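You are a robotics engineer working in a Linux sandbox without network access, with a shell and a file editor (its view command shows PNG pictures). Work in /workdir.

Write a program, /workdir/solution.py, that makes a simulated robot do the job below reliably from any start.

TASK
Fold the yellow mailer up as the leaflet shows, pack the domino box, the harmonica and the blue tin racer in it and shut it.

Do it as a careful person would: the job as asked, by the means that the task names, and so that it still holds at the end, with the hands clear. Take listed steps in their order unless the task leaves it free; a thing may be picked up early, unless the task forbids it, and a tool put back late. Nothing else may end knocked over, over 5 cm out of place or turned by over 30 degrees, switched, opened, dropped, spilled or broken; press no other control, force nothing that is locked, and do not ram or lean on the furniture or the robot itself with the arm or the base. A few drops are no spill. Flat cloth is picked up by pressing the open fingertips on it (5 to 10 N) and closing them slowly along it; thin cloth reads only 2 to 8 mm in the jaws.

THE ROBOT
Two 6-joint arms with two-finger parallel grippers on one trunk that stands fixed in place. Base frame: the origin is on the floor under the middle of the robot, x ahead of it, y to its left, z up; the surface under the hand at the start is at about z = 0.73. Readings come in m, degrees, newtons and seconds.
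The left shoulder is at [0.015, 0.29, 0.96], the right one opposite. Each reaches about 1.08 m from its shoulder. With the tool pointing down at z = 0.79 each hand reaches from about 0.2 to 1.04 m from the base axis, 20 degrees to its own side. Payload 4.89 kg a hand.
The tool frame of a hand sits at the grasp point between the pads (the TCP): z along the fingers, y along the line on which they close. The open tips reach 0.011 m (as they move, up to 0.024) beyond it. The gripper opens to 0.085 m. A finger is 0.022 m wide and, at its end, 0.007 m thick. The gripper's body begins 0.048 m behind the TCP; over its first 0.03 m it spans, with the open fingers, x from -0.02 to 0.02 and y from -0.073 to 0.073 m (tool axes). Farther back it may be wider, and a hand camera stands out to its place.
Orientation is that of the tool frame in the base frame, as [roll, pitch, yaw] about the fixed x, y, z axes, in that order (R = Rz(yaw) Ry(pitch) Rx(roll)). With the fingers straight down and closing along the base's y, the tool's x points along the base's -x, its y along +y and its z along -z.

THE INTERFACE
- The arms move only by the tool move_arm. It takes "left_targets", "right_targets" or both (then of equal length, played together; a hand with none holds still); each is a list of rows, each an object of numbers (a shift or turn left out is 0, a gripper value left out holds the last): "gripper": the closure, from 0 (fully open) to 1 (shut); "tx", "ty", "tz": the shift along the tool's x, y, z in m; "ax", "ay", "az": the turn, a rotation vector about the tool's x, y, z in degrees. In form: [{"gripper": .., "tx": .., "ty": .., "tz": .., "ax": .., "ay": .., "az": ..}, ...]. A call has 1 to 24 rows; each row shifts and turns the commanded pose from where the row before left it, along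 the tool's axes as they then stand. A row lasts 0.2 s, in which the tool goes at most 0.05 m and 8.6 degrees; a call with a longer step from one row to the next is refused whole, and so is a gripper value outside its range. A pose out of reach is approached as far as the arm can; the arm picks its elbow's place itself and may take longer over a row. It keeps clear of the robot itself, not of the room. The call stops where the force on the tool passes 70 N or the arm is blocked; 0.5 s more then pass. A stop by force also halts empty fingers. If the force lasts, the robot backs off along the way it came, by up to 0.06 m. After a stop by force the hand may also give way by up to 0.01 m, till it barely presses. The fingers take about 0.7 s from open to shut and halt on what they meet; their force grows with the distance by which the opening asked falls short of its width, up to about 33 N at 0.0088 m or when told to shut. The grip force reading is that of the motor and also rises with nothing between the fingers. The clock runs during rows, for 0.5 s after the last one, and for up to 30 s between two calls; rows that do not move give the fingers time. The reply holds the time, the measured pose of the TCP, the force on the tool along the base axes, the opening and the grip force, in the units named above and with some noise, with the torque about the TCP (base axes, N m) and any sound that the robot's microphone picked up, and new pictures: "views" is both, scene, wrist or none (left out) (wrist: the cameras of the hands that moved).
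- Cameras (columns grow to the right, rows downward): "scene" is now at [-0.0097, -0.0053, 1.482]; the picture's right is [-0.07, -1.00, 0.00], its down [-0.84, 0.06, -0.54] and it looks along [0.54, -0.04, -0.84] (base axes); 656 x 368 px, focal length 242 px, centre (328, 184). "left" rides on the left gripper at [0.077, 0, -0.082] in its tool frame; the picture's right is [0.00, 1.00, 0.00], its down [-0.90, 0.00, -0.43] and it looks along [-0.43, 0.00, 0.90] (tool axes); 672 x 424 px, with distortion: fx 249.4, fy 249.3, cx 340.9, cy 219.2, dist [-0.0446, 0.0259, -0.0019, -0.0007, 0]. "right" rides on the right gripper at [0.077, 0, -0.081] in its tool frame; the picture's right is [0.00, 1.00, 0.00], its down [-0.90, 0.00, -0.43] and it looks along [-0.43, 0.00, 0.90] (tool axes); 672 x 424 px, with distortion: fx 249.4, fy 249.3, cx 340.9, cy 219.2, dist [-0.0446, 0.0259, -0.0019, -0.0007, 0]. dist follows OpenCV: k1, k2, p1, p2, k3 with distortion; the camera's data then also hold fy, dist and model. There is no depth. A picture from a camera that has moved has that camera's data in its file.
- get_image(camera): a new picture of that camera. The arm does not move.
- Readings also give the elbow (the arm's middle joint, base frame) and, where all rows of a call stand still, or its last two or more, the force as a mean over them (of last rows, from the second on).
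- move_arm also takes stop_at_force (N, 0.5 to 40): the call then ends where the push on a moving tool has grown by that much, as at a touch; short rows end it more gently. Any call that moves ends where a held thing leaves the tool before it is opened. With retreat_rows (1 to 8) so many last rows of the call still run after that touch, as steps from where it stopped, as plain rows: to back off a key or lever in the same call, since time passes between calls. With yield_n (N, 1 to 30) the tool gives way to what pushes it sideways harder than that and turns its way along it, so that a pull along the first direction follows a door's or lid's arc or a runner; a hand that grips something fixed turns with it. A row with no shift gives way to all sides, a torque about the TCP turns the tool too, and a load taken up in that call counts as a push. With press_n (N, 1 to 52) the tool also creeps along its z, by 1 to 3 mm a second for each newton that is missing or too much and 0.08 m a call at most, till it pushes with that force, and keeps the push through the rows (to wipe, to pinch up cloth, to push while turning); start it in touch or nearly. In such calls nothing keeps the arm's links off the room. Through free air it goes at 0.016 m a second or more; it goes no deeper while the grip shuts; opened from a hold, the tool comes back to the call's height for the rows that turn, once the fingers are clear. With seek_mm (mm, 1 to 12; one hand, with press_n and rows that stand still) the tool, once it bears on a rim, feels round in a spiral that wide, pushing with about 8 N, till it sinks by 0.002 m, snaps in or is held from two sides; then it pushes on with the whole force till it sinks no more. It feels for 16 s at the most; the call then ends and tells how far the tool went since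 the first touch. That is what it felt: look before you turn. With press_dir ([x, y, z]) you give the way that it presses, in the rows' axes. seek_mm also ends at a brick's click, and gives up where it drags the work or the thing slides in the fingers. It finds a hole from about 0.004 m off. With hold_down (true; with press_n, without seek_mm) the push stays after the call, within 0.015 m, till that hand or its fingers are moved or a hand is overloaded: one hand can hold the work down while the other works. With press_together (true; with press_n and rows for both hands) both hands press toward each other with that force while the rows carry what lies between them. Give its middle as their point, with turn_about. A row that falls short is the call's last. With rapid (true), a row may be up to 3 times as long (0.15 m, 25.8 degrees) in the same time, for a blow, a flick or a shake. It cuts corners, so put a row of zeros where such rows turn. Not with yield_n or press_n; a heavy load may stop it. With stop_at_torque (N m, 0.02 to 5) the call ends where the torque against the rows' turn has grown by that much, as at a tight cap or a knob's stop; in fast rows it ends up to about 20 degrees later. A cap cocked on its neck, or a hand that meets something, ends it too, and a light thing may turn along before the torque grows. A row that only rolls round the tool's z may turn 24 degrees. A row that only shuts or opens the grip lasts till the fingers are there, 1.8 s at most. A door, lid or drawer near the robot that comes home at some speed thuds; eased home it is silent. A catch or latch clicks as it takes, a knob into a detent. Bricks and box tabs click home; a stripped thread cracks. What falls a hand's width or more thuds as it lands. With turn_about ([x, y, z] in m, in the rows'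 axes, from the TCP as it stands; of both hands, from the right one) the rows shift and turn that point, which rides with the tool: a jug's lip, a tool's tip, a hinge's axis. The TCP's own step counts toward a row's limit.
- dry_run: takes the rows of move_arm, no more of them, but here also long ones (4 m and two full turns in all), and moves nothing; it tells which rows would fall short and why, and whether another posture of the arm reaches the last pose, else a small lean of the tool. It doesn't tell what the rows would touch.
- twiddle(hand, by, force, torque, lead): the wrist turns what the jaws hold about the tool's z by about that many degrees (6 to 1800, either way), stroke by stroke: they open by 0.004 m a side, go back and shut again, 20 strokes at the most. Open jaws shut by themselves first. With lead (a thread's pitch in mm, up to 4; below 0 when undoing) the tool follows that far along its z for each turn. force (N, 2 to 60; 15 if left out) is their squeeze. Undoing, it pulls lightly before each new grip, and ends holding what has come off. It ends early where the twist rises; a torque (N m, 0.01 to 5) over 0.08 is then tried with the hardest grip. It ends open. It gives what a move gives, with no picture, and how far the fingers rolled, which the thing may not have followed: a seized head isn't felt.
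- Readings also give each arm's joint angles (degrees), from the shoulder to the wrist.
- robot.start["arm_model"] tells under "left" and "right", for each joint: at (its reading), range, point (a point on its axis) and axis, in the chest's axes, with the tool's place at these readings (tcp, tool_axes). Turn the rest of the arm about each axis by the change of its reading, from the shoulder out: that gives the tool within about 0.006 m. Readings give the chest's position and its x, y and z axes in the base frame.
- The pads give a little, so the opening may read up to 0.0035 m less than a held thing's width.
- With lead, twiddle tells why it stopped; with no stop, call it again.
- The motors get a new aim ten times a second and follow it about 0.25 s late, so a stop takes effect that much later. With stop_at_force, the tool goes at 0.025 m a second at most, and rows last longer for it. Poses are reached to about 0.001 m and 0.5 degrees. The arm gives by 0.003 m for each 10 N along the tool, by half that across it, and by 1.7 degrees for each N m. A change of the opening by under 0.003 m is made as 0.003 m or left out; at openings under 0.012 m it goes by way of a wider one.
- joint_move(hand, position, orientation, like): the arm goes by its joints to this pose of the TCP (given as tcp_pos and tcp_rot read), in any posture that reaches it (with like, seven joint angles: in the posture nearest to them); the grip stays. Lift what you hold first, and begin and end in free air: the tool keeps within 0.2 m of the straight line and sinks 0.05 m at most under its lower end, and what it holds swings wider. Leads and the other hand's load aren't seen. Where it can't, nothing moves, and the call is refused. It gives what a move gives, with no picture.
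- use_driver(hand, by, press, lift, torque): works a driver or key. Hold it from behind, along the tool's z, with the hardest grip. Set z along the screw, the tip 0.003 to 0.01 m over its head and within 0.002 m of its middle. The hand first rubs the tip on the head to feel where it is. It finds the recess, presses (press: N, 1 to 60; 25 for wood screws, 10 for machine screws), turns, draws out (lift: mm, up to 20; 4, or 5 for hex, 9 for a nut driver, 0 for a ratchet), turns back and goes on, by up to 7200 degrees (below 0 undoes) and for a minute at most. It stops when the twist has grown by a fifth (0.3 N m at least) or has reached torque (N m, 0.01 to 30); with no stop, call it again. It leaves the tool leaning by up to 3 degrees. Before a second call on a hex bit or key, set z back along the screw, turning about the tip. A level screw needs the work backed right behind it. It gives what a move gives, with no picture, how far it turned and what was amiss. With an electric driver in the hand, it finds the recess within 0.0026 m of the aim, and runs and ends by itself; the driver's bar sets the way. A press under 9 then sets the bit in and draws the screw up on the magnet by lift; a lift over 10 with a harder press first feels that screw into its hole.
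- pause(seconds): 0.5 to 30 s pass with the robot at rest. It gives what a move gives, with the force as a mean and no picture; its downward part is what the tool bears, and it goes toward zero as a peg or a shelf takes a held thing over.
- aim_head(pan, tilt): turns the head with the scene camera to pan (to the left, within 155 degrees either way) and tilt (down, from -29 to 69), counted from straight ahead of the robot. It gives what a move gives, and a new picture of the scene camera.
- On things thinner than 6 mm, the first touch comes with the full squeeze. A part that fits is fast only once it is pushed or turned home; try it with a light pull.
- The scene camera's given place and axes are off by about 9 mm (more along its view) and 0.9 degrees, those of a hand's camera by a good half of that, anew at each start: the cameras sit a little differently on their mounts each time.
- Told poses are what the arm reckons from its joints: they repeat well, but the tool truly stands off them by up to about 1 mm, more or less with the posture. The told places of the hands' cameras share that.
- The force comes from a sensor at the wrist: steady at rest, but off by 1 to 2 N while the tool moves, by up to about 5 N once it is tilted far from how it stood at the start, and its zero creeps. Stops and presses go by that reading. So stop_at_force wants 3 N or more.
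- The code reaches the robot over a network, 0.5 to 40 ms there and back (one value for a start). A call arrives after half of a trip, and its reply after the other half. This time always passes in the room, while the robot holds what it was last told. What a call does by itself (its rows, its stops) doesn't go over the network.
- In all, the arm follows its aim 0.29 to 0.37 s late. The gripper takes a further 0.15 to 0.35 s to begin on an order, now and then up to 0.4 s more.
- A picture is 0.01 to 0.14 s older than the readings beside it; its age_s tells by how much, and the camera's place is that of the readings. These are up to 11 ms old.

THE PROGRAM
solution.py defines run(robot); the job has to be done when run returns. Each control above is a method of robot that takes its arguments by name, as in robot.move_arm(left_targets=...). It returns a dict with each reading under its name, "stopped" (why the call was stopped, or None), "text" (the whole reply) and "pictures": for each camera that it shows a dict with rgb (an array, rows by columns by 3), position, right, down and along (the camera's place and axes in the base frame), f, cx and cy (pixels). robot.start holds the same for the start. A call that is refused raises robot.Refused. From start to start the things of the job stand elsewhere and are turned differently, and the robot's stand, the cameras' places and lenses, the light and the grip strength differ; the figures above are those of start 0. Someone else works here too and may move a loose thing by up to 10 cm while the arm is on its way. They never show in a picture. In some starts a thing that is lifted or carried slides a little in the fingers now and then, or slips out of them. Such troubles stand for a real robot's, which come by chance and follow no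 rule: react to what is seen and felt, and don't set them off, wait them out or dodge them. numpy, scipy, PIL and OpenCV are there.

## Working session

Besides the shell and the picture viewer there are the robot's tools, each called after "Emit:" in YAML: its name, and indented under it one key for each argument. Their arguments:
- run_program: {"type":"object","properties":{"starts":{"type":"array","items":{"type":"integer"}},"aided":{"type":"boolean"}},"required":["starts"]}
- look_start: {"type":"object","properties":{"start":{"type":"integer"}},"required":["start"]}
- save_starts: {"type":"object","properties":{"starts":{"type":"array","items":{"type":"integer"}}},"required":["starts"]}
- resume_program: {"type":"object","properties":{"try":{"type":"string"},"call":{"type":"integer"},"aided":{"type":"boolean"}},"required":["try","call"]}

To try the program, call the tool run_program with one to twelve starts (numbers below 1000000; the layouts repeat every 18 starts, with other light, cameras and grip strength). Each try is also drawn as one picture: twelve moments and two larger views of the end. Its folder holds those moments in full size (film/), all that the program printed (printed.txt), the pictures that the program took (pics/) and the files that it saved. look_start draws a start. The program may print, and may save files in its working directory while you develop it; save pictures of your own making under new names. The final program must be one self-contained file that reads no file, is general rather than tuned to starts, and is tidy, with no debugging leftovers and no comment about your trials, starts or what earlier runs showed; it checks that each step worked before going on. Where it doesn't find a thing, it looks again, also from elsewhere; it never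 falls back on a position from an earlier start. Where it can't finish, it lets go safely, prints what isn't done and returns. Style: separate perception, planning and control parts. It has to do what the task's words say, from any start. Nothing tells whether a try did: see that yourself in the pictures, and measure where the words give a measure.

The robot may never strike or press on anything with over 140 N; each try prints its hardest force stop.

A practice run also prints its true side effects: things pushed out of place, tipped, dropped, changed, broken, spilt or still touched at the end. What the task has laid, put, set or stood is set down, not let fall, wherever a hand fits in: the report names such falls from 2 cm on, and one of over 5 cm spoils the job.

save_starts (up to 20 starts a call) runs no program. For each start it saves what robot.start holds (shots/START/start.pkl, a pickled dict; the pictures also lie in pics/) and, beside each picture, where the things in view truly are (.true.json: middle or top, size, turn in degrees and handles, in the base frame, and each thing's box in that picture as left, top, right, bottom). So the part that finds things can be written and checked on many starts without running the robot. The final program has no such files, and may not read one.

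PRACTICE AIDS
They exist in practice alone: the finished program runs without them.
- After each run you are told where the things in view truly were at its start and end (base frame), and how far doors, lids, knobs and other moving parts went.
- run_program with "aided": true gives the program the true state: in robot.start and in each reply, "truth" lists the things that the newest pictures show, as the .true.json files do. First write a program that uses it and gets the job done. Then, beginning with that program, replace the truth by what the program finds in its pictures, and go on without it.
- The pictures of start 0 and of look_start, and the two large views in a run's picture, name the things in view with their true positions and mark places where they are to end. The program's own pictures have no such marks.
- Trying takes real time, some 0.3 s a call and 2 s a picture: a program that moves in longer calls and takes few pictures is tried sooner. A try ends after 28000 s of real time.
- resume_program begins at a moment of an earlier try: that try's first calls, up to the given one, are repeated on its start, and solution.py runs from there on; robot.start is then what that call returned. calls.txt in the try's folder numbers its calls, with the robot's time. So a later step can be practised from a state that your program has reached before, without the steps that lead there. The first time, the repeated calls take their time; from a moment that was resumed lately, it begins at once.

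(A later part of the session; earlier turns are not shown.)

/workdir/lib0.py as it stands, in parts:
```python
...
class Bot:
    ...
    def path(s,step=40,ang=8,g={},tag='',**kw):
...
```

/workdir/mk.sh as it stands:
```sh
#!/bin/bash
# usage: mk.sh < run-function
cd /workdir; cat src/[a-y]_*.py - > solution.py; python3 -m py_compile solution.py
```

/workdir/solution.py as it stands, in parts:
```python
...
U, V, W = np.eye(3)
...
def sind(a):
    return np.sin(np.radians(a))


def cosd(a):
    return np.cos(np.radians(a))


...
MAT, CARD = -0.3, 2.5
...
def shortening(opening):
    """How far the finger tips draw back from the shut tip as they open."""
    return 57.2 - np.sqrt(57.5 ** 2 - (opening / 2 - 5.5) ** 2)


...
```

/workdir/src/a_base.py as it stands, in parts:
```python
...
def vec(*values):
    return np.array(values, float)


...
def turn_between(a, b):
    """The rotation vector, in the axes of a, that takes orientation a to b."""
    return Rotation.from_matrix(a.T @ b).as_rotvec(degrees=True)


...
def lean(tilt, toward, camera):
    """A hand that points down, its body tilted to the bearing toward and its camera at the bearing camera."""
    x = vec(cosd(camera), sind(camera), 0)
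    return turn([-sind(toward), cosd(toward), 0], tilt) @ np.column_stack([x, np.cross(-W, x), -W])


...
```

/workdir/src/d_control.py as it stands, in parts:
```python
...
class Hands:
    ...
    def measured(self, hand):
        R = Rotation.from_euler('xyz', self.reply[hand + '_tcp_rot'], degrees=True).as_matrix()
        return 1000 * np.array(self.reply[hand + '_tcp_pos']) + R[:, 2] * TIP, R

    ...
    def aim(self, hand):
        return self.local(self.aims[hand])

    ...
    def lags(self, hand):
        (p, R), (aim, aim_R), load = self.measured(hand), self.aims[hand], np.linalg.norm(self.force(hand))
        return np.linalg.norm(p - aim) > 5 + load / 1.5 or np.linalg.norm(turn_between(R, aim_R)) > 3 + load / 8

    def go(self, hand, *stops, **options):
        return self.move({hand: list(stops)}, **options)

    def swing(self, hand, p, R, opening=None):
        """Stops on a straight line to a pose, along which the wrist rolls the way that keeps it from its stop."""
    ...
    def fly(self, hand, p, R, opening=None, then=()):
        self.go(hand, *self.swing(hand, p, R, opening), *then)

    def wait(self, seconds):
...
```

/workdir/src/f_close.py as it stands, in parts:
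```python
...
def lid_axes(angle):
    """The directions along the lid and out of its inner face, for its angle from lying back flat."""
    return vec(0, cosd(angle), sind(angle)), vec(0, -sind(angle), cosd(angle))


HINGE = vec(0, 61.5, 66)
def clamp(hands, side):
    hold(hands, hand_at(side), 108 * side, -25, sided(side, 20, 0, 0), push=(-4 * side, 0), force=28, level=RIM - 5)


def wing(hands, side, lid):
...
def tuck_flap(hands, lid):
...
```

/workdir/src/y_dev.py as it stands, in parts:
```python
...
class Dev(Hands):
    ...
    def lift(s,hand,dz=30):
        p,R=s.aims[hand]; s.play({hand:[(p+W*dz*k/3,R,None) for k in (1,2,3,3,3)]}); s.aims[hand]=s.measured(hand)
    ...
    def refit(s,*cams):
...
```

```bash
cd /workdir; cat src/e_steps.py src/f_close.py src/y_dev.py; tail -30 solution.py
```

```text
MAT, CARD = -0.3, 2.5


def reach(R, direction):
    """How far the shut tip stands out from its middle in a direction."""
    return 11 * abs(R[:, 0] @ direction) + 7.5 * abs(R[:, 1] @ direction)


def shortening(opening):
    """How far the finger tips draw back from the shut tip as they open."""
    return 57.2 - np.sqrt(57.5 ** 2 - (opening / 2 - 5.5) ** 2)


def sided(side, tilt, toward, camera):
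    """lean(), as given for the right side (1) and mirrored for the left (-1)."""
    return lean(tilt, toward, camera) if side > 0 else lean(tilt, 180 - toward, 180 - camera)


def hand_at(side):
    return 'right' if side > 0 else 'left'


def hold(hands, hand, u, v, R, push=(0, 0), force=40, back=110, level=MAT + CARD):
    p, wanted = vec(u, v, level + reach(R, W)), vec(-push[0], -push[1], force)
    hands.fly(hand, p - R[:, 2] * back, R, 0, then=[(p + W * 6, R)])
    aim = p - wanted / hands.STIFFNESS
    hands.go(hand, (p, R), (aim, R), step=4)
    for _ in range(3):
        missing = wanted - hands.force(hand)
        if np.linalg.norm(missing) < 4:
            break
        aim = aim - np.clip(missing / 3.3, -6, 6)
        hands.go(hand, (aim, R), step=4)


def unhold(hands, hand, back=110):
    p, R = hands.pose(hand)[0], hands.aim(hand)[1]
    hands.go(hand, (p, R), (p + W * 6, R), (p + W * 6 - R[:, 2] * back, R))


def pry(hands, hand, hinge, out, length, R, top=80, force=23):
    """Presses the side of the finger tips on a flat flap's edge and takes the edge up by friction."""
    hinge, tip = vec(*hinge, MAT - 0.7), reach(R, out)
    edge = hinge + out * (length + tip)
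    hands.fly(hand, edge + out * 6 + W * 90, R, 0, then=[(edge + out * 6 + W * 4, R)])
    for _ in range(4):
        depth = (force - 5) / hands.STIFFNESS
        hands.go(hand, (edge + out * 6, R), (edge + out * 2, R), (edge - out * depth, R), step=3)
        for _ in range(5):
            missing = force - hands.force(hand) @ out
            if abs(missing) < 2:
                break
            depth += np.clip(missing / 3.2, -3, 4)
            hands.go(hand, (edge - out * depth, R), step=3)
        radius = length - depth
        arc = [(hinge + out * (tip + radius * cosd(a)) + W * radius * sind(a), R)
               for a in [3, 6, 9, 12, 16, 20, 25, 30, *np.linspace(36, top, 7)]]
        hands.go(hand, *arc[:7])
        if hands.force(hand) @ out > 6:
            break
        hands.go(hand, (edge + out * 6 + W * 30, R), (edge + out * 6 + W * 4, R))
    else:
        raise Failed('a flap would not lift')
    hands.go(hand, *arc[7:])
    p = hands.pose(hand)[0]
    hands.go(hand, (p, R), (p + out * 2 + W * 12, R))


def insist(hands, hand, p, R, limit=30):
    """Leans on, against the arm's give, till the tip really is at p."""
    for _ in range(3):
        error = p - hands.pose(hand)[0]
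        if np.linalg.norm(error) < 1 or np.linalg.norm(hands.force(hand)) > limit:
            break
        hands.go(hand, (hands.aim(hand)[0] + error, R), step=3)


def front_wall(hands):
    R = lean(0, 0, -90)
    hold(hands, 'left', 30, 45, lean(35, 115, 115), push=(0, -12), force=45)
    pry(hands, 'right', (30, -61.5), -V, 65, R)

    def at(a, r=55):
        return vec(30, -72.5 - r * cosd(a) - 1.25 * sind(a), 1.25 + r * sind(a) - 1.25 * cosd(a)), R

    hands.go('right', ((30, -150, 70), R), ((30, -150, 20), R), ((30, -125, 22), R))
    hands.go('right', ((30, -100, 37), R), *map(at, np.linspace(70, 157, 9)), step=14)
    insist(hands, 'right', *at(154.5))
    hands.wait(8)
    hands.go('right', *map(at, (140, 122, 105, 87, 70)), ((30, -110, 50), R), ((60, -110, 130), R), step=25)
    unhold(hands, 'left')


def back_wall(hands):
    R = lean(0, 0, 180)
    hands.fly('left', (-200, 150, 130), lean(0, 0, -90))
    hold(hands, 'right', 0, 175, lean(35, -60, -60), push=(0, 12), force=45)
    pry(hands, 'left', (0, 246), V, 58, lean(0, 0, -90), top=84)
    scoop(hands, 'left', (0, 246), V, 58, R)
    unhold(hands, 'right')
    hold(hands, 'right', 158, -15, lean(40, 0, -90), force=45)

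    def pinch(a):
        flap = np.clip(a - 10, 90, 108)
        return vec(0, 61.5 + 184.5 * cosd(a) + 31.5 * cosd(flap), 1 + 184.5 * sind(a) + 31.5 * sind(flap)), lean(flap - 90, -90, 180)

    hands.go('left', *map(pinch, (8, 16, 26, 38, 52, 66, 80, 95, 110, 125, 138)), step=27)
    hands.wait(3)
    hands.go('left', *map(pinch, (125, 110, 95, 80)), step=30)
    p = pinch(80)[0]
    hands.go('left', (p, R, 60), (p, R), (p, R), (p + W * 60, R))
    hands.go('left', (vec(-230, 150, 270), R, 0))
    unhold(hands, 'right')
    hold(hands, 'right', 62, -33, lean(14, 0, -90), push=(0, 6), force=45)
    R = lean(45, 115, 115)

    def at(a, r=52):
        face = vec(0, sind(a), -cosd(a))
        return vec(45, 61.5 + r * cosd(a), 1.25 + r * sind(a)) + face * (CARD / 2 + reach(R, face)), R

    hands.fly('left', (-230, 150, 60), R, 0, then=[(vec(20, 150, 45), R)])
    hands.go('left', (vec(45, 110, 45), R), at(75), step=14)
    hands.go('left', *map(at, (90, 100, 110)), step=10)
    hands.go('left', *map(at, (120, 130)), step=10)
    hands.go('left', *map(at, (140, 150, 158)), step=10, views='both')
    insist(hands, 'left', *at(157))
    hands.wait(8)
    hands.go('left', *map(at, (140, 122, 105, 87, 75)), (vec(0, 190, 35), R), step=25)
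    hands.go('left', (vec(-230, 190, 60), R))
    unhold(hands, 'right')


def steady(hands, side, push=0):
    hold(hands, hand_at(-side), -25 * side, -8, sided(side, 22, 180, 180), push=(push * side, 0))


def ear(hands, side, end):
    hand, R = hand_at(side), sided(side, 48, 0, -90)

    def at(a, gap=0.0, r=43):
        along, face = vec(side * cosd(a), -end * sind(a), 0), vec(side * sind(a), end * cosd(a), 0)
        return vec(100 * side, 64 * end, 13) + along * r + face * (CARD / 2 + reach(R, face) + gap), R

    p = vec(140 * side, 125 * end, 13)
    hands.fly(hand, p + [70 * side, 0, 60], R, 0, then=[(p, R)])
    hands.go(hand, at(-25, r=50), at(-12, r=46), *map(at, np.arange(0, 156, 11)), step=14)
    hands.wait(6)
    hands.go(hand, *map(at, (135, 115, 95, 75)), (vec(150 * side, 10 * end, 25), R), (vec(200 * side, 0, 70), R))


def scoop(hands, hand, hinge, out, length, R):
    """Stands a flap that slopes up on end and pinches it."""
    hinge = vec(*hinge, 0)

    def stop(a, opening):
        return (hinge + out * (length * cosd(a) + CARD / 2 - opening / 2)
                + W * (length * sind(a) - 26 - shortening(opening)), R, opening)

    p = hinge + out * (length - 24)
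    hands.fly(hand, p + W * (length + 22), R, 60, then=[(p + W * 10, R)])
    hands.go(hand, *[stop(a, 60) for a in (42, 54, 65, 75)], step=20)
    hands.go(hand, stop(80, 45), stop(85, 30), stop(88, 15), (hinge + W * (length - 25), R, 0), step=10)


def raise_side(hands, side):
    hand, R, out = hand_at(side), sided(side, 0, 0, -90), U * side
    pry(hands, hand, (172.5 * side, 0), out, 66.8, sided(side, 0, 0, 0), top=88, force=14)
    scoop(hands, hand, (175.3 * side, 0), out, 64, R)

    def stop(a):
        return out * (103.2 + 72 * cosd(a)) + W * (32 + 72 * sind(a)), R

    hands.go(hand, *map(stop, np.linspace(15, 88, 7)), step=16)
    p = stop(88)[0]
    hands.go(hand, (p + out * 20, R, 62), (p + out * 25, R), (p + out * 25, R), (p + out * 50 + W * 50, R))


def roll_side(hands, side):
    hand, R, out = hand_at(side), sided(side, 0, 0, -90), U * side

    def jaws(outward, up, opening=62):
        """The pose that has the tip of the inner pad at the given place."""
        return out * (outward + opening / 2) + W * (up - shortening(opening)), R, opening

    def over(outer, inner):
        return jaws(111 + 72 * cosd(outer) + 50 * cosd(inner) + 1.25 * sind(inner), 1 + 72 * sind(outer) + 50 * sind(inner))

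    p = jaws(212, 80)[0]
    hands.fly(hand, p + W * 65, R, 62, then=[(p, R)])
    hands.go(hand, over(45, 67), over(60, 84), over(74, 103), step=14)
    hands.go(hand, over(82, 122), over(84, 140), over(84, 160), jaws(66, 74, 58), step=9)
    hands.go(hand, jaws(66, 60, 52), jaws(69, 48, 44), jaws(76, 38, 33), jaws(85, 32, 22), step=4)
    R, p = lean(28, 90, -90), out * 100 + vec(0, -25, 17)
    hands.go(hand, (p - out * 2, R, 17), step=5, angle=5)
    hands.go(hand, (p, R, 9), (p, R), (p, R))
    bear(hands, hand, p + [0, -3.5, -20], R, 50)
    hands.wait(2)
    p = hands.pose(hand)[0] + W * 4
    hands.go(hand, (p, R), step=4)
    hands.go(hand, (p, R, 50), (p, R), (p, R))
    hands.go(hand, (p + W * 100, R))


def bear(hands, hand, aim, R, force):
    """Goes to an aim that lies under what the hand touches, and on till it bears down with the force."""
    for _ in range(4):
        hands.go(hand, (aim, R), step=2.5)
        missing = force - hands.force(hand)[2]
        if missing < 3:
            break
        aim = aim - W * min(missing / 2.6, 6)


RIM = 67.3


def grip(hands, hand, opening, rows=3):
    hands.go(hand, (*hands.aim(hand), opening), *[hands.aim(hand)] * (rows - 1))


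def pick(hands, hand, p, bearing, width):
    camera = -90 + wrap(bearing + 90, 180)
    R, p = lean(0, 0, camera), p + W * (6 - shortening(width))
    hands.fly(hand, p + W * 90, R, min(width + 26, 85))
    hands.go(hand, (p, R), step=25)
    grip(hands, hand, 0)
    hands.go(hand, (p + W * 20, R), (p + W * 105, R), step=20, carrying=True)
    return hands.opening(hand)


def place(hands, hand, u, tilt, width):
    R = lean(tilt, 180, -90)
    p = vec(u, 4, MAT + CARD + width / 2 * abs(sind(tilt))) - R[:, 2] * (6 - shortening(width))
    above = p - R[:, 2] * 88
    hands.go(hand, *hands.swing(hand, vec(225, 0, 110), lean(0, 0, -90)), (above, R), step=30, carrying=True)
    hands.go(hand, (p + R[:, 2] * 4, R), step=5, stop_at_force=4, carrying=True)
    grip(hands, hand, width + 8)
    p = hands.aim(hand)[0]
    hands.go(hand, (p - R[:, 2] * 25, R), (p - R[:, 2] * 110, R), step=20)


def lid_axes(angle):
    """The directions along the lid and out of its inner face, for its angle from lying back flat."""
    return vec(0, cosd(angle), sind(angle)), vec(0, -sind(angle), cosd(angle))


HINGE = vec(0, 61.5, 66)


def clamp(hands, side):
    hold(hands, hand_at(side), 108 * side, -25, sided(side, 20, 0, 0), push=(-4 * side, 0), force=28, level=RIM - 5)


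def wing(hands, side, lid):
    hand, (along, inward) = hand_at(side), lid_axes(lid)

    def at(a, back=0):
        out, face = U * side * cosd(a) + inward * sind(a), inward * cosd(a) - U * side * sind(a)
        z = -(out * cosd(28) + along * sind(28))
        x = out * sind(28) - along * cosd(28)
        return HINGE + U * 92 * side + along * 66 + out * 28 - z * back, np.column_stack([x, np.cross(z, x), z])

    hands.fly(hand, *at(0, 90), 60, then=[at(0, 40)])
    hands.go(hand, at(0), step=20)
    grip(hands, hand, 0)
    hands.go(hand, *map(at, range(6, 60, 6)))
    hands.go(hand, *map(at, range(60, 120, 7)))
    hands.go(hand, *map(at, range(120, 149, 7)), views='both')
    hands.wait(6)
    hands.go(hand, *map(at, range(140, 87, -7)))
    grip(hands, hand, 40)
    hands.go(hand, at(91, 70))


def tuck_flap(hands, lid):
    def at(a, back=0):
        out = lid_axes(lid + a)[0]
        return HINGE + lid_axes(lid)[0] * 119.7 + out * (31 + back) - U * 20, lean(lid + a - 90, -90, 180)

    hands.fly('left', *at(5, 75), 60, then=[at(5)])
    grip(hands, 'left', 0)
    hands.go('left', *map(at, range(12, 104, 7)), views='both')
    hands.wait(3)
    hands.go('left', *map(at, range(96, 60, -7)))
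    grip(hands, 'left', 40)
    hands.go('left', at(61, 65))


def lower_lid(hands, lid):
    R = lean(58, 155, 155 + 90)

    def at(a, gap=0):
        along, inward = lid_axes(a)
        return HINGE + along * 100 - inward * (CARD / 2 + reach(R, inward) + gap) - U * 70, R

    p = at(lid, 25)[0]
    hands.fly('left', p - R[:, 2] * 90, R, 0, then=[(p, R)])
    for a in range(int(lid), 140, 30):
        hands.go('left', *map(at, range(a, min(a + 30, 149), 6)), step=14)


np.set_printoptions(precision=1,suppress=True,linewidth=200)
import inspect
def _ab(n): return ''.join(w[0] for w in n[14:].split())
def _things(r):
    t=r.get('truth',[]); return t['things'] if isinstance(t,dict) else t
class Dev(Hands):
    watch=(); quiet=False; n=0
    def show(s,hs,tag=''):
        T={_ab(x['name']):x['now'] for x in _things(s.reply) if 'now' in x}
        for h in hs:
            p,R=s.pose(h); c,C=s.aim(h)
            print(f"{tag[:9]:9s} {s.reply['clock']:.1f} {h[0]}",p,'e',p-c,'F',s.force(h).round(0),'w%.0f'%s.opening(h),(s.reply['stopped'] or '')[:60],' '.join(l for l in s.reply['text'].split('\n') if 'sound' in l or 'heard' in l)[:80],' '.join(f'{k}={T[k]:.0f}' for k in s.watch if k in T))
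    def move(s,paths,*a,**k):
        tag=[f.function for f in inspect.stack(0)[1:4] if f.function not in('go','fly')][0]
        try: r=Hands.move(s,paths,*a,**k)
        except Failed:
            s.show(paths,tag); raise
        if not s.quiet: s.show(paths,tag)
        return r
    def lift(s,hand,dz=30):
        p,R=s.aims[hand]; s.play({hand:[(p+W*dz*k/3,R,None) for k in (1,2,3,3,3)]}); s.aims[hand]=s.measured(hand)
    def wait(s,t): Hands.wait(s,t); s.show(HANDS,'wait')
    def truth(s,*cams):
        T={}
        for c in cams or ['scene']:
            for x in _things(s.robot.get_image(camera=c)): T[x['name']]=x
        m=T.get('yellow mailer')
        print('TRUTH',None if not m else (s.frame.from_base(1000*np.array(m['centre'])),m['yaw'],m['tilt']),' '.join(f"{_ab(n)}={x['now']:.0f}" for n,x in T.items() if 'now' in x))
        return T
    def refit(s,*cams):
        T=s.truth(*cams); P=[];Q=[]
        for n,q in {'back wall':(0,61.5),'front wall':(0,-61.5),'left outer wall':(-103.2,0),'right outer wall':(103.2,0)}.items():
            if 'yellow mailer '+n in T: P.append(T['yellow mailer '+n]['pivot'][:2]);Q.append(q)
        m=T.get('yellow mailer')
        if m is None: print('no truth for the mailer'); return T
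        P.append(m['centre'][:2]);Q.append((0,0)); P=np.array(P)*1000;Q=np.array(Q,float)
        p=P-P.mean(0);q=Q-Q.mean(0); a=np.radians(m['yaw'])
        sn=(q[:,0]*p[:,1]-q[:,1]*p[:,0]).sum()+3000*np.sin(a); c=(q*p).sum()+3000*np.cos(a); yaw=np.degrees(np.arctan2(sn,c))
        s.frame=Frame(*(P.mean(0)-turn(W,yaw)[:2,:2]@Q.mean(0)),yaw); return T

def guard(f):
    def run(robot):
        h=Dev(robot)
        try: f(h)
        except Failed as e: print('FAILED',e); h.truth('scene','left','right')
    return run
        for c in cams or ['scene']:
            for x in _things(s.robot.get_image(camera=c)): T[x['name']]=x
        m=T.get('yellow mailer')
        print('TRUTH',None if not m else (s.frame.from_base(1000*np.array(m['centre'])),m['yaw'],m['tilt']),' '.join(f"{_ab(n)}={x['now']:.0f}" for n,x in T.items() if 'now' in x))
        return T
    def refit(s,*cams):
        T=s.truth(*cams); P=[];Q=[]
        for n,q in {'back wall':(0,61.5),'front wall':(0,-61.5),'left outer wall':(-103.2,0),'right outer wall':(103.2,0)}.items():
            if 'yellow mailer '+n in T: P.append(T['yellow mailer '+n]['pivot'][:2]);Q.append(q)
        m=T.get('yellow mailer')
        if m is None: print('no truth for the mailer'); return T
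        P.append(m['centre'][:2]);Q.append((0,0)); P=np.array(P)*1000;Q=np.array(Q,float)
        p=P-P.mean(0);q=Q-Q.mean(0); a=np.radians(m['yaw'])
        sn=(q[:,0]*p[:,1]-q[:,1]*p[:,0]).sum()+3000*np.sin(a); c=(q*p).sum()+3000*np.cos(a); yaw=np.degrees(np.arctan2(sn,c))
        s.frame=Frame(*(P.mean(0)-turn(W,yaw)[:2,:2]@Q.mean(0)),yaw); return T

def guard(f):
    def run(robot):
        h=Dev(robot)
        try: f(h)
        except Failed as e: print('FAILED',e); h.truth('scene','left','right')
    return run
@guard
def run(h):
    h.refit('scene','left','right')
    h.watch=['l','rlw','llw','tf']; h.quiet=False
    clamp(h,-1); wing(h,1,45)
    h.refit('scene','right')
    unhold(h,'left'); clamp(h,1); wing(h,-1,45)
    h.refit('scene','left')
```

Emit:
resume_program:
  try: "runs/032_start14"
  call: 234
  aided: true

```text
start 14: the program ran to its end; ended at 474 s after 20 calls; force stops 0; side effects: toy box left roll is still touched; picture: runs/033_start14/film.png
truly, at the start (base frame, m): yellow mailer middle [0.44, 0.213, 0.731], turned -91.0 degrees; domino box middle [0.547, -0.209, 0.748], turned -55.0 degrees; yellow mailer inside top [0.444, 0.213, 0.733], turned -91.0 degrees; harmonica middle [0.692, -0.12, 0.748], turned -54.0 degrees; blue tin racer middle [0.624, -0.162, 0.748], turned -64.0 degrees; posting board middle [0.607, -0.173, 0.734], turned -58.0 degrees; yellow mailer right inner wall middle [0.438, 0.005, 0.731], turned to 0.0 degrees (shut 90.0, open 0.0); yellow mailer left lid wing middle [0.628, 0.327, 0.731], turned to 0.0 degrees (shut 90.0, open 0.0); yellow mailer lid middle [0.626, 0.211, 0.731], turned to -0.0 degrees (shut 90.0, open 0.0); yellow mailer tuck flap middle [0.715, 0.21,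 0.731], turned to -0.0 degrees (shut 90.0, open 0.0); yellow mailer left back ear middle [0.534, 0.339, 0.731], turned to 0.0 degrees (shut 90.0, open 0.0); yellow mailer back wall middle [0.534, 0.212, 0.731], turned to -0.0 degrees (shut 90.0, open 0.0); yellow mailer right wall top middle [0.438, 0.041, 0.731], turned to 0.0 degrees (shut 90.0, open 0.0); mailer leaflet middle [0.902, 0.213, 0.863], turned -85.0 degrees; yellow mailer right back ear middle [0.531, 0.084, 0.731], turned to 0.0 degrees (shut 90.0, open 0.0); yellow mailer right lid wing middle [0.626, 0.094, 0.731], turned to 0.0 degrees (shut 90.0, open 0.0)
truly, at the end (base frame, m): yellow mailer middle [0.443, 0.214, 0.731], turned -91.0 degrees; domino box middle [0.446, 0.216, 0.743], turned -1.0 degrees; yellow mailer inside top [0.447, 0.214, 0.733], turned -91.0 degrees; harmonica middle [0.448, 0.272, 0.743], turned -1.0 degrees; blue tin racer middle [0.445, 0.161, 0.743], turned -2.0 degrees; yellow mailer left wall top middle [0.445, 0.313, 0.797], turned to 87.1 degrees (shut 90.0, open 0.0); yellow mailer left outer wall middle [0.445, 0.317, 0.764], turned to 90.4 degrees (shut 90.0, open 0.0); yellow mailer left inner wall middle [0.445, 0.31, 0.765], turned to 92.3 degrees (shut 90.0, open 0.0); yellow mailer left back ear middle [0.479, 0.313, 0.763], turned to 90.0 degrees (shut 90.0, open 0.0); yellow mailer right lid wing middle [0.532, 0.118, 0.855], turned to 84.8 degrees (shut 90.0, open 0.0); yellow mailer front wall middle [0.381, 0.215, 0.764], turned to 89.5 degrees (shut 90.0, open 0.0); yellow mailer left lid wing middle [0.552, 0.328, 0.838], turned to 0.3 degrees (shut 90.0, open 0.0); yellow mailer tuck flap middle [0.613, 0.21, 0.899], turned to 4.7 degrees (shut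 90.0, open 0.0); yellow mailer back wall middle [0.505, 0.213, 0.764], turned to 89.5 degrees (shut 90.0, open 0.0); yellow mailer lid middle [0.549, 0.212, 0.837], turned to -47.1 degrees (shut 90.0, open 0.0); yellow mailer right wall top middle [0.441, 0.114, 0.797], turned to 89.8 degrees (shut 90.0, open 0.0)
truly, parts that move: yellow mailer right inner wall turns from 90 (shut) to 0 (open) degrees: 0 at the start, 0 to 89.6 on the way, 89.6 at the end; yellow mailer left lid wing turns from 90 (shut) to 0 (open) degrees: 0 at the start, 0 to 0.3 on the way, 0.3 at the end; yellow mailer lid turns from 90 (shut) to 0 (open) degrees: -0 at the start, -47.2 to -0 on the way, -47.1 at the end; yellow mailer tuck flap turns from 90 (shut) to 0 (open) degrees: -0 at the start, -0 to 4.8 on the way, 4.7 at the end; yellow mailer left back ear turns from 90 (shut) to 0 (open) degrees: 0 at the start, 0 to 90 on the way, 90 at the end; yellow mailer back wall turns from 90 (shut) to 0 (open) degrees: -0 at the start, -0 to 89.5 on the way, 89.5 at the end; yellow mailer right wall top turns from 90 (shut) to 0 (open) degrees: 0 at the start, 0 to 89.9 on the way, 89.8 at the end; yellow mailer right back ear turns from 90 (shut) to 0 (open) degrees: 0 at the start, 0 to 89.5 on the way, 89.5 at the end
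TRUTH (array([-216.,  443.,    1.]), -91.0, 0) llw=0 rlw=-1 rwt=90 lwt=87 row=90 low=90 riw=90 liw=92 l=-44 tf=5 rfe=90 rbe=90 lbe=90
hold      444.9 l [-106.8  -25.8   71.6] e [ 1.2 -0.8 -0.4] F [ 1. -0.  0.] w0   l=-44 rlw=-1 llw=0
hold      446.5 l [-106.7  -24.9   65.3] e [-0.1  0.1  8.9] F [-0. -6. 27.] w0   l=-44 llw=0
hold      447.3 l [-106.7  -24.9   65.3] e [-1.2  1.7  9.2] F [-3. -1. 26.] w0   l=-44 llw=0
wing      451.6 r [156.9 122.7 125.4] e [ 1.6  1.2 -0.6] F [ 0. -2.  2.] w61   l=-44 rlw=-1 llw=0
wing      452.6 r [121.3 108.7 112.3] e [ 1.3  0.6 -0.3] F [ 1. -2.  2.] w61   l=-44 rlw=-1 llw=0
grip      454.8 r [121.8 108.8 112.3] e [ 1.8  0.7 -0.4] F [ 1. -2.  3.] w3   l=-44 rlw=0 llw=0
wing      457.2 r [110.2  93.5 129.4] e [1.7 1.3 0.7] F [-1. -3.  2.] w3   l=-45 rlw=54 llw=0
wing      459.6 r [ 81.5  90.7 131. ] e [1.8 0.3 0.5] F [ 1. -4.  3.] w3   l=-45 rlw=116 llw=0 tf=5
wing      461.2 r [ 71.   98.4 124.2] e [2.7 0.7 1. ] F [-4. -1. -1.] w3   l=-44 rlw=144 llw=0 tf=5
wait      467.8 l [-106.2  -23.8   65.1] e [-0.8  2.8  9.1] F [-1.  1. 26.] w0   l=-44 rlw=144 llw=0 tf=5
wait      467.8 r [ 71.3  98.  124.2] e [3.  0.3 1.1] F [-3. -1.  1.] w3   l=-44 rlw=144 llw=0 tf=5
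wing      470.1 r [ 95.6  90.3 132.5] e [4.1 1.9 0. ] F [2. 0. 1.] w3   l=-47 rlw=88 llw=0 tf=5
grip      471.7 r [ 95.8  90.  131.6] e [ 4.2  1.6 -0.9] F [ 1. -1. -0.] w40   l=-47 rlw=85 llw=0 tf=5
wing      473.7 r [ 97.3  69.3 198.9] e [0. 0. 0.] F [ 1. -1. -1.] w40   l=-47 rlw=85 llw=0 tf=5
FAILED the right hand fell short
TRUTH (array([2. , 0.4, 1. ]), -91.0, 0) lwt=87 low=90 liw=92 rlw=85 fw=90 llw=0 tf=5 bw=90 l=-47 rwt=90 rbe=90 lbe=90
```

```bash
cd /workdir; tail -8 runs/033_start14/calls.txt | cut -c1-600; ls runs/033_start14/pics | tail
```

```text
247 467.8 s pause
248 470.1 s move_arm
249 471.7 s move_arm
250 472.7 s move_arm
251 473.7 s move_arm
252 473.7 s get_image
253 473.7 s get_image
254 473.7 s get_image
296_right.json
296_right.png
296_scene.json
296_scene.png
302_scene.json
302_scene.png
303_left.json
303_left.png
304_right.json
304_right.png
```

View /workdir/runs/033_start14/film.png

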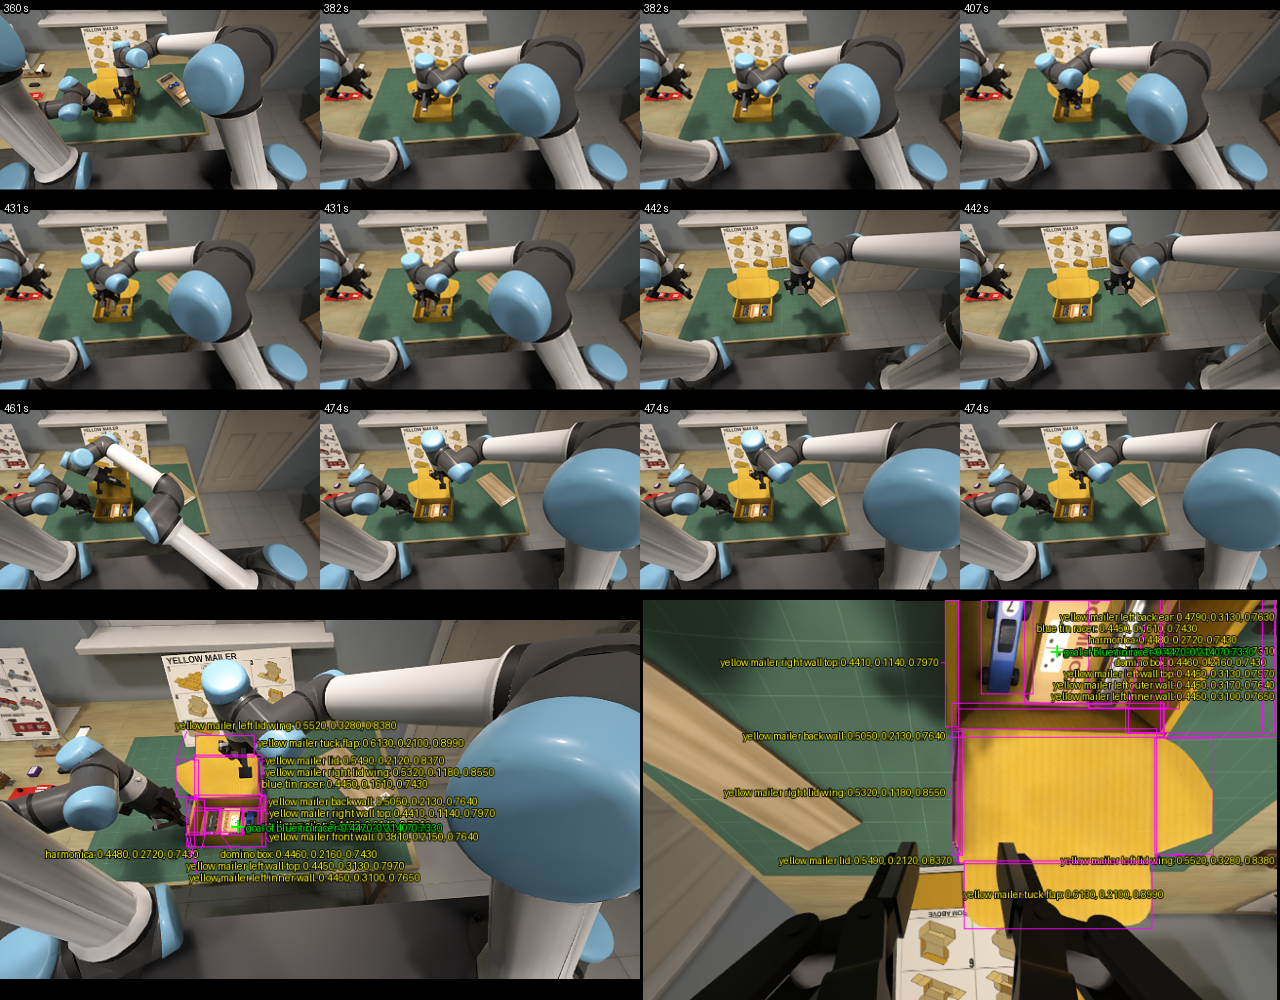

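```bash
cd /workdir; python3 - <<'E'
import re
p='src/d_control.py'; s=open(p).read()
s=s.replace("""        return np.linalg.norm(p - aim) > 5 + load / 1.5 or np.linalg.norm(turn_between(R, aim_R)) > 3 + load / 8
""","""        return np.linalg.norm(p - aim) > 9 + load / 1.5 or np.linalg.norm(turn_between(R, aim_R)) > 4 + load / 8

    def sync(self, hand):
        \"\"\"Takes the pose of a hand that touches nothing as its aim.\"\"\"
        self.aims[hand] = self.measured(hand)
""")
s=s.replace("""        self.go(hand, *self.swing(hand, p, R, opening), *then)
""","""        stops = [*self.swing(hand, p, R, opening), *then]
        self.go(hand, *stops, stops[-1])
        self.sync(hand)
""")
open(p,'w').write(s)
p='src/y_dev.py'; s=open(p).read()
s=s.replace("""'e',p-c,'F'""","""'e',p-c,'%.1f'%np.linalg.norm(turn_between(R,C)),'F'""")
s=s.replace("""if 'sound' in l or 'heard' in l)[:80]""","""if 'sound' in l or 'heard' in l or 'short' in l or 'reach' in l)[:120]""")
open(p,'w').write(s)
E
./mk.sh <<'E'
@guard
def run(h):
    h.refit('scene','left','right')
    h.watch=['l','rlw','llw','tf']; h.quiet=False
    print(h.reply['text'][:1500])
    h.lift('left',20)
    h.go('right',(h.aim('right')[0]+W*50,h.aim('right')[1]))
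    h.fly('right',vec(260,0,220),lean(0,0,-90),0)
    h.fly('left',vec(-220,-20,200),lean(0,0,-90),0)
    clamp(h,1); wing(h,-1,43)
    h.refit('scene','left')
    tuck_flap(h,43)
    h.refit('scene','left')
E
```

```text
(no output)
```

Emit:
resume_program:
  try: "runs/033_start14"
  call: 251
  aided: true

```text
start 14: the program ran to its end; ended at 530 s after 31 calls; force stops 0; side effects: toy box right side is still touched; toy box right roll is still touched; picture: runs/034_start14/film.png
truly, at the start (base frame, m): yellow mailer middle [0.44, 0.213, 0.731], turned -91.0 degrees; domino box middle [0.547, -0.209, 0.748], turned -55.0 degrees; yellow mailer inside top [0.444, 0.213, 0.733], turned -91.0 degrees; harmonica middle [0.692, -0.12, 0.748], turned -54.0 degrees; blue tin racer middle [0.624, -0.162, 0.748], turned -64.0 degrees; posting board middle [0.607, -0.173, 0.734], turned -58.0 degrees; yellow mailer right inner wall middle [0.438, 0.005, 0.731], turned to 0.0 degrees (shut 90.0, open 0.0); yellow mailer left lid wing middle [0.628, 0.327, 0.731], turned to 0.0 degrees (shut 90.0, open 0.0); yellow mailer lid middle [0.626, 0.211, 0.731], turned to -0.0 degrees (shut 90.0, open 0.0); yellow mailer tuck flap middle [0.715, 0.21, 0.731], turned to -0.0 degrees (shut 90.0, open 0.0); yellow mailer left back ear middle [0.534, 0.339, 0.731], turned to 0.0 degrees (shut 90.0, open 0.0); yellow mailer back wall middle [0.534, 0.212, 0.731], turned to -0.0 degrees (shut 90.0, open 0.0); yellow mailer right wall top middle [0.438, 0.041, 0.731], turned to 0.0 degrees (shut 90.0, open 0.0); mailer leaflet middle [0.902, 0.213, 0.863], turned -85.0 degrees; yellow mailer right back ear middle [0.531, 0.084, 0.731], turned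 to 0.0 degrees (shut 90.0, open 0.0); yellow mailer right lid wing middle [0.626, 0.094, 0.731], turned to 0.0 degrees (shut 90.0, open 0.0)
truly, at the end (base frame, m): yellow mailer middle [0.444, 0.215, 0.731], turned -91.0 degrees; domino box middle [0.446, 0.217, 0.743], turned -1.0 degrees; yellow mailer inside top [0.448, 0.215, 0.733], turned -91.0 degrees; harmonica middle [0.449, 0.274, 0.743], turned -1.0 degrees; blue tin racer middle [0.446, 0.162, 0.743], turned -2.0 degrees; yellow mailer right wall top middle [0.441, 0.116, 0.796], turned to 89.7 degrees (shut 90.0, open 0.0); yellow mailer right outer wall middle [0.441, 0.112, 0.764], turned to 90.4 degrees (shut 90.0, open 0.0); yellow mailer right inner wall middle [0.441, 0.119, 0.764], turned to 89.6 degrees (shut 90.0, open 0.0); yellow mailer tuck flap middle [0.588, 0.212, 0.906], turned to 57.4 degrees (shut 90.0, open 0.0); yellow mailer right lid wing middle [0.531, 0.119, 0.855], turned to 84.6 degrees (shut 90.0, open 0.0); yellow mailer front wall middle [0.382, 0.217, 0.764], turned to 89.5 degrees (shut 90.0, open 0.0); yellow mailer back wall middle [0.505, 0.214, 0.764], turned to 90.8 degrees (shut 90.0, open 0.0); yellow mailer lid middle [0.548, 0.213, 0.837], turned to -48.6 degrees (shut 90.0, open 0.0); yellow mailer left lid wing middle [0.535, 0.307, 0.855], turned to 86.4 degrees (shut 90.0, open 0.0); yellow mailer left wall top middle [0.446, 0.315, 0.797], turned to 84.4 degrees (shut 90.0, open 0.0); yellow mailer left inner wall middle [0.446, 0.312, 0.765], turned to 94.9 degrees (shut 90.0, open 0.0)
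truly, parts that move: yellow mailer right inner wall turns from 90 (shut) to 0 (open) degrees: 0 at the start, 0 to 89.6 on the way, 89.6 at the end; yellow mailer left lid wing turns from 90 (shut) to 0 (open) degrees: 0 at the start, 0 to 147.1 on the way, 86.4 at the end; yellow mailer lid turns from 90 (shut) to 0 (open) degrees: -0 at the start, -48.6 to -0 on the way, -48.6 at the end; yellow mailer tuck flap turns from 90 (shut) to 0 (open) degrees: -0 at the start, -0 to 102.9 on the way, 57.4 at the end; yellow mailer left back ear turns from 90 (shut) to 0 (open) degrees: 0 at the start, 0 to 90 on the way, 89.5 at the end; yellow mailer back wall turns from 90 (shut) to 0 (open) degrees: -0 at the start, -0 to 90.9 on the way, 90.8 at the end; yellow mailer right wall top turns from 90 (shut) to 0 (open) degrees: 0 at the start, 0 to 89.9 on the way, 89.7 at the end; yellow mailer right back ear turns from 90 (shut) to 0 (open) degrees: 0 at the start, 0 to 90.9 on the way, 90.9 at the end
47 rlw=85 llw=0
hold      486.8 r [106.6 -24.2  65.7] e [0.  0.8 9.3] 0.6 F [ 5. -5. 21.] w0   l=-47 rlw=85 llw=0
hold      487.6 r [106.5 -24.2  65.7] e [-0.5  2.4 11.4] 0.9 F [ 6. -2. 27.] w0   l=-47 rlw=85 llw=0
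wing      491.2 l [-154.8  123.2  123.9] e [ 0.5 -0.3  0.1] 0.2 F [ 0.  1. -1.] w60   l=-47 rlw=85 llw=0
wing      492.2 l [-119.6  110.2  111.7] e [0.4 0.4 0.7] 0.3 F [ 0.  1. -1.] w60   l=-47 rlw=85 llw=0
grip      494.4 l [-119.   109.4  111. ] e [ 1.  -0.4  0. ] 0.1 F [ 0.  1. -1.] w3   l=-46 rlw=85 llw=0
wing      496.8 l [-109.    94.7  127.7] e [-0.5  0.4  0.2] 0.3 F [ 0. -1. -2.] w3   l=-46 rlw=85 llw=53 tf=5
wing      499.2 l [-80.5  93.  130.4] e [-0.8  0.4  1. ] 0.2 F [-3. -1. -1.] w3   l=-46 rlw=85 llw=116 tf=5
wing      500.8 l [-68.7 100.3 123.5] e [-0.4  0.6  1.7] 0.6 F [-5. -1. -0.] w3   l=-46 rlw=85 llw=147 tf=5
wait      507.3 l [-68.6 100.6 123.4] e [-0.3  1.   1.5] 0.8 F [-4. -0. -1.] w3   l=-46 rlw=85 llw=147 tf=5
wait      507.3 r [106.3 -24.1  65.5] e [-0.7  2.5 11.3] 1.0 F [ 5. -2. 26.] w0   l=-46 rlw=85 llw=147 tf=5
wing      509.5 l [-91.7  91.6 132.1] e [-0.2  0.9  0.6] 0.2 F [-0.  1. -2.] w3   l=-47 rlw=85 llw=91 tf=5
grip      511.1 l [-91.5  91.3 132.3] e [-0.   0.6  0.8] 0.2 F [0. 0. 0.] w40   l=-47 rlw=85 llw=86 tf=5
wing      512.1 l [-91.3  73.4 200. ] e [-0.9  0.9  0.9] 0.3 F [1. 0. 0.] w40   l=-47 rlw=85 llw=86 tf=5
TRUTH (array([-1. , -0.3,  1. ]), -91.0, 0) rwt=90 row=90 riw=90 llw=86 rlw=85 fw=90 tf=5 l=-47 bw=90 lwt=87 lbe=90 rbe=90
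tuck_flap 516.1 l [-20.3 170.5 171.1] e [-0.3  0.7  0.4] 0.3 F [-1.  0. -2.] w60   l=-47 rlw=85 llw=86 tf=5
grip      518.1 l [-20.1 170.3 171.5] e [ 0.2 -0.2  0.5] 0.3 F [-2.  1. -0.] w3   l=-47 rlw=85 llw=86 tf=5
tuck_flap 521.5 l [-19.8 122.9 166.3] e [ 0.2 -0.4  1.3] 0.2 F [-0.  0.  5.] w3   l=-46 rlw=85 llw=86 tf=102
wait      525.0 l [-19.9 123.3 165.8] e [ 0.1 -0.   0.8] 0.3 F [ 1. -0.  5.] w3   l=-47 rlw=85 llw=86 tf=103
wait      525.0 r [107.  -23.5  65.3] e [-0.8  2.3 11. ] 0.9 F [ 5. -1. 24.] w0   l=-47 rlw=85 llw=86 tf=103
tuck_flap 526.9 l [-19.8 141.3 179.1] e [ 0.2 -0.2  1.4] 0.4 F [-1.  0.  2.] w3   l=-49 rlw=85 llw=86 tf=62
grip      528.6 l [-19.8 141.2 178.2] e [ 0.2 -0.3  0.5] 0.3 F [ 0. -0.  0.] w40   l=-49 rlw=85 llw=86 tf=57
tuck_flap 529.6 l [-19.9 125.1 241.4] e [ 0.1 -0.7  0.6] 0.4 F [ 1.  0. -1.] w40   l=-49 rlw=85 llw=86 tf=57
TRUTH (array([-0.5,  0.7,  1. ]), -91.0, 0) rwt=90 row=90 riw=90 rbe=91 tf=57 rlw=85 fw=90 bw=91 l=-49 llw=86 lwt=84 liw=95
```

View /workdir/runs/034_start14/film.png

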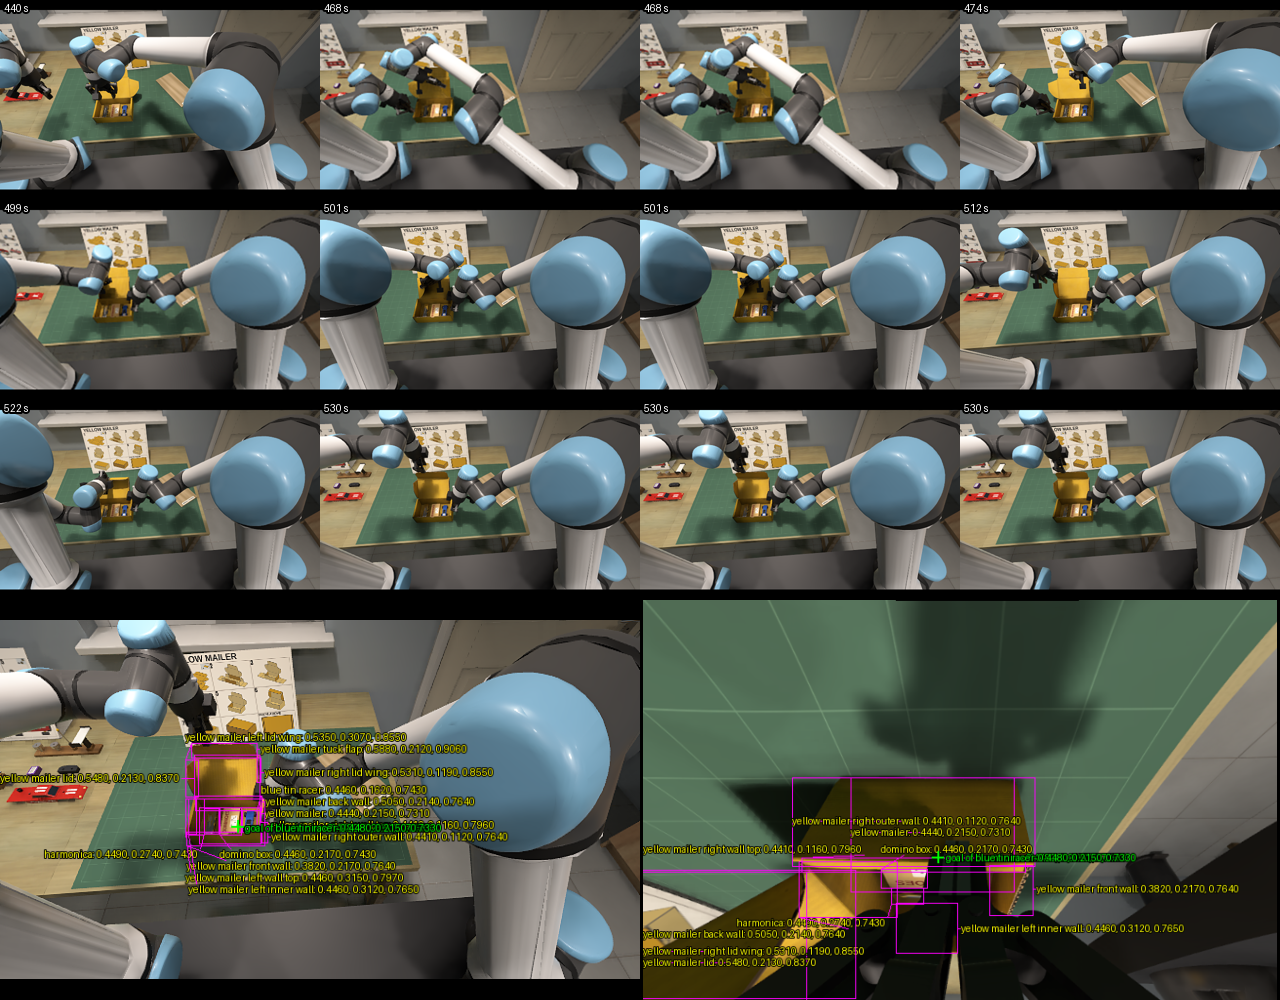

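```bash
cd /workdir; python3 - <<'E'
p='src/f_close.py'; s=open(p).read()
s=s[:s.index('def lower_lid')]
s+='''def astride(rear, tilt, opening):
    """The pose that has the tip of the rear pad at a point, the jaws closing along V."""
    R = lean(tilt, -90, 180)
    return rear - vec(0, cosd(tilt), sind(tilt)) * opening / 2 + R[:, 2] * shortening(opening), R, opening


def on_lid(lid, back):
    along, inward = lid_axes(lid)
    return HINGE + along * (119.7 - back) - inward * CARD / 2 - U * 20


def corner(lid, flap, down, opening=50):
    """The pose that has one finger tip on the lid and the other on the tuck flap."""
    along, inward = lid_axes(lid + flap)
    front = HINGE + lid_axes(lid)[0] * 119.7 + along * down - inward * CARD / 2 - U * 20
    gap = front - on_lid(lid, 0)
    ahead = gap @ lid_axes(lid)[0]
    rear = on_lid(lid, np.sqrt(opening ** 2 - gap @ gap + ahead ** 2) - ahead)
    return astride(rear, np.degrees(np.arctan2(*(rear - front)[:0:-1])), opening)


def shut(hands, lid):
    p, R, _ = astride(on_lid(lid - 7, 8), -40, 85)
    hands.fly('left', p - R[:, 2] * 80, R, 85, then=[(p, R)])
    hands.go('left', *[astride(on_lid(a, np.interp(a, (60, 110), (8, 27))), -40, 85) for a in np.linspace(lid, 118, 12)], step=16, views='both')
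    hands.go('left', *[astride(on_lid(118, 27), -40, w) for w in (75, 62, 50, 50, 50)])
    for a in [(122, 62, 30), (128, 72, 31), (134, 84, 32), (140, 96, 33), (146, 110, 34), (152, 111, 34), (158, 110, 34)]:
        hands.go('left', corner(*a), step=6, angle=4, views='both' if a[0] in (134, 146, 158) else 'none')
'''
open(p,'w').write(s)
E
./mk.sh <<'E'
@guard
def run(h):
    h.refit('scene','left','right')
    h.watch=['l','rlw','llw','tf','lwt','fw','bw']; h.quiet=False
    h.lift('right',20)
    clamp(h,1)
    shut(h,41)
    h.refit('scene','left','right')
E
python3 - <<'E'
import sys; sys.path.insert(0,'/workdir')
from solution import *
for a in [(122, 62, 30), (128, 72, 31), (134, 84, 32), (140, 96, 33), (146, 110, 34), (152, 111, 34), (158, 110, 34)]:
    p,R,w=corner(*a); print(a,p,R[:,2]*100)
E
```

```text
(122, 62, 30) [-20.  -10.6 153.2] [  0.  -42.4 -90.5]
(128, 72, 31) [-20.  -18.3 141.6] [  0.  -25.3 -96.8]
(134, 84, 32) [-20.  -23.  128.2] [  0.   -8.3 -99.7]
(140, 96, 33) [-20.  -24.6 114.6] [ -0.    5.5 -99.8]
(146, 110, 34) [-20.  -22.  100.8] [ -0.   14.4 -99. ]
(152, 111, 34) [-20.  -24.6  91.6] [ -0.   24.1 -97. ]
(158, 110, 34) [-20.  -27.4  82.6] [ -0.   34.6 -93.8]
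```

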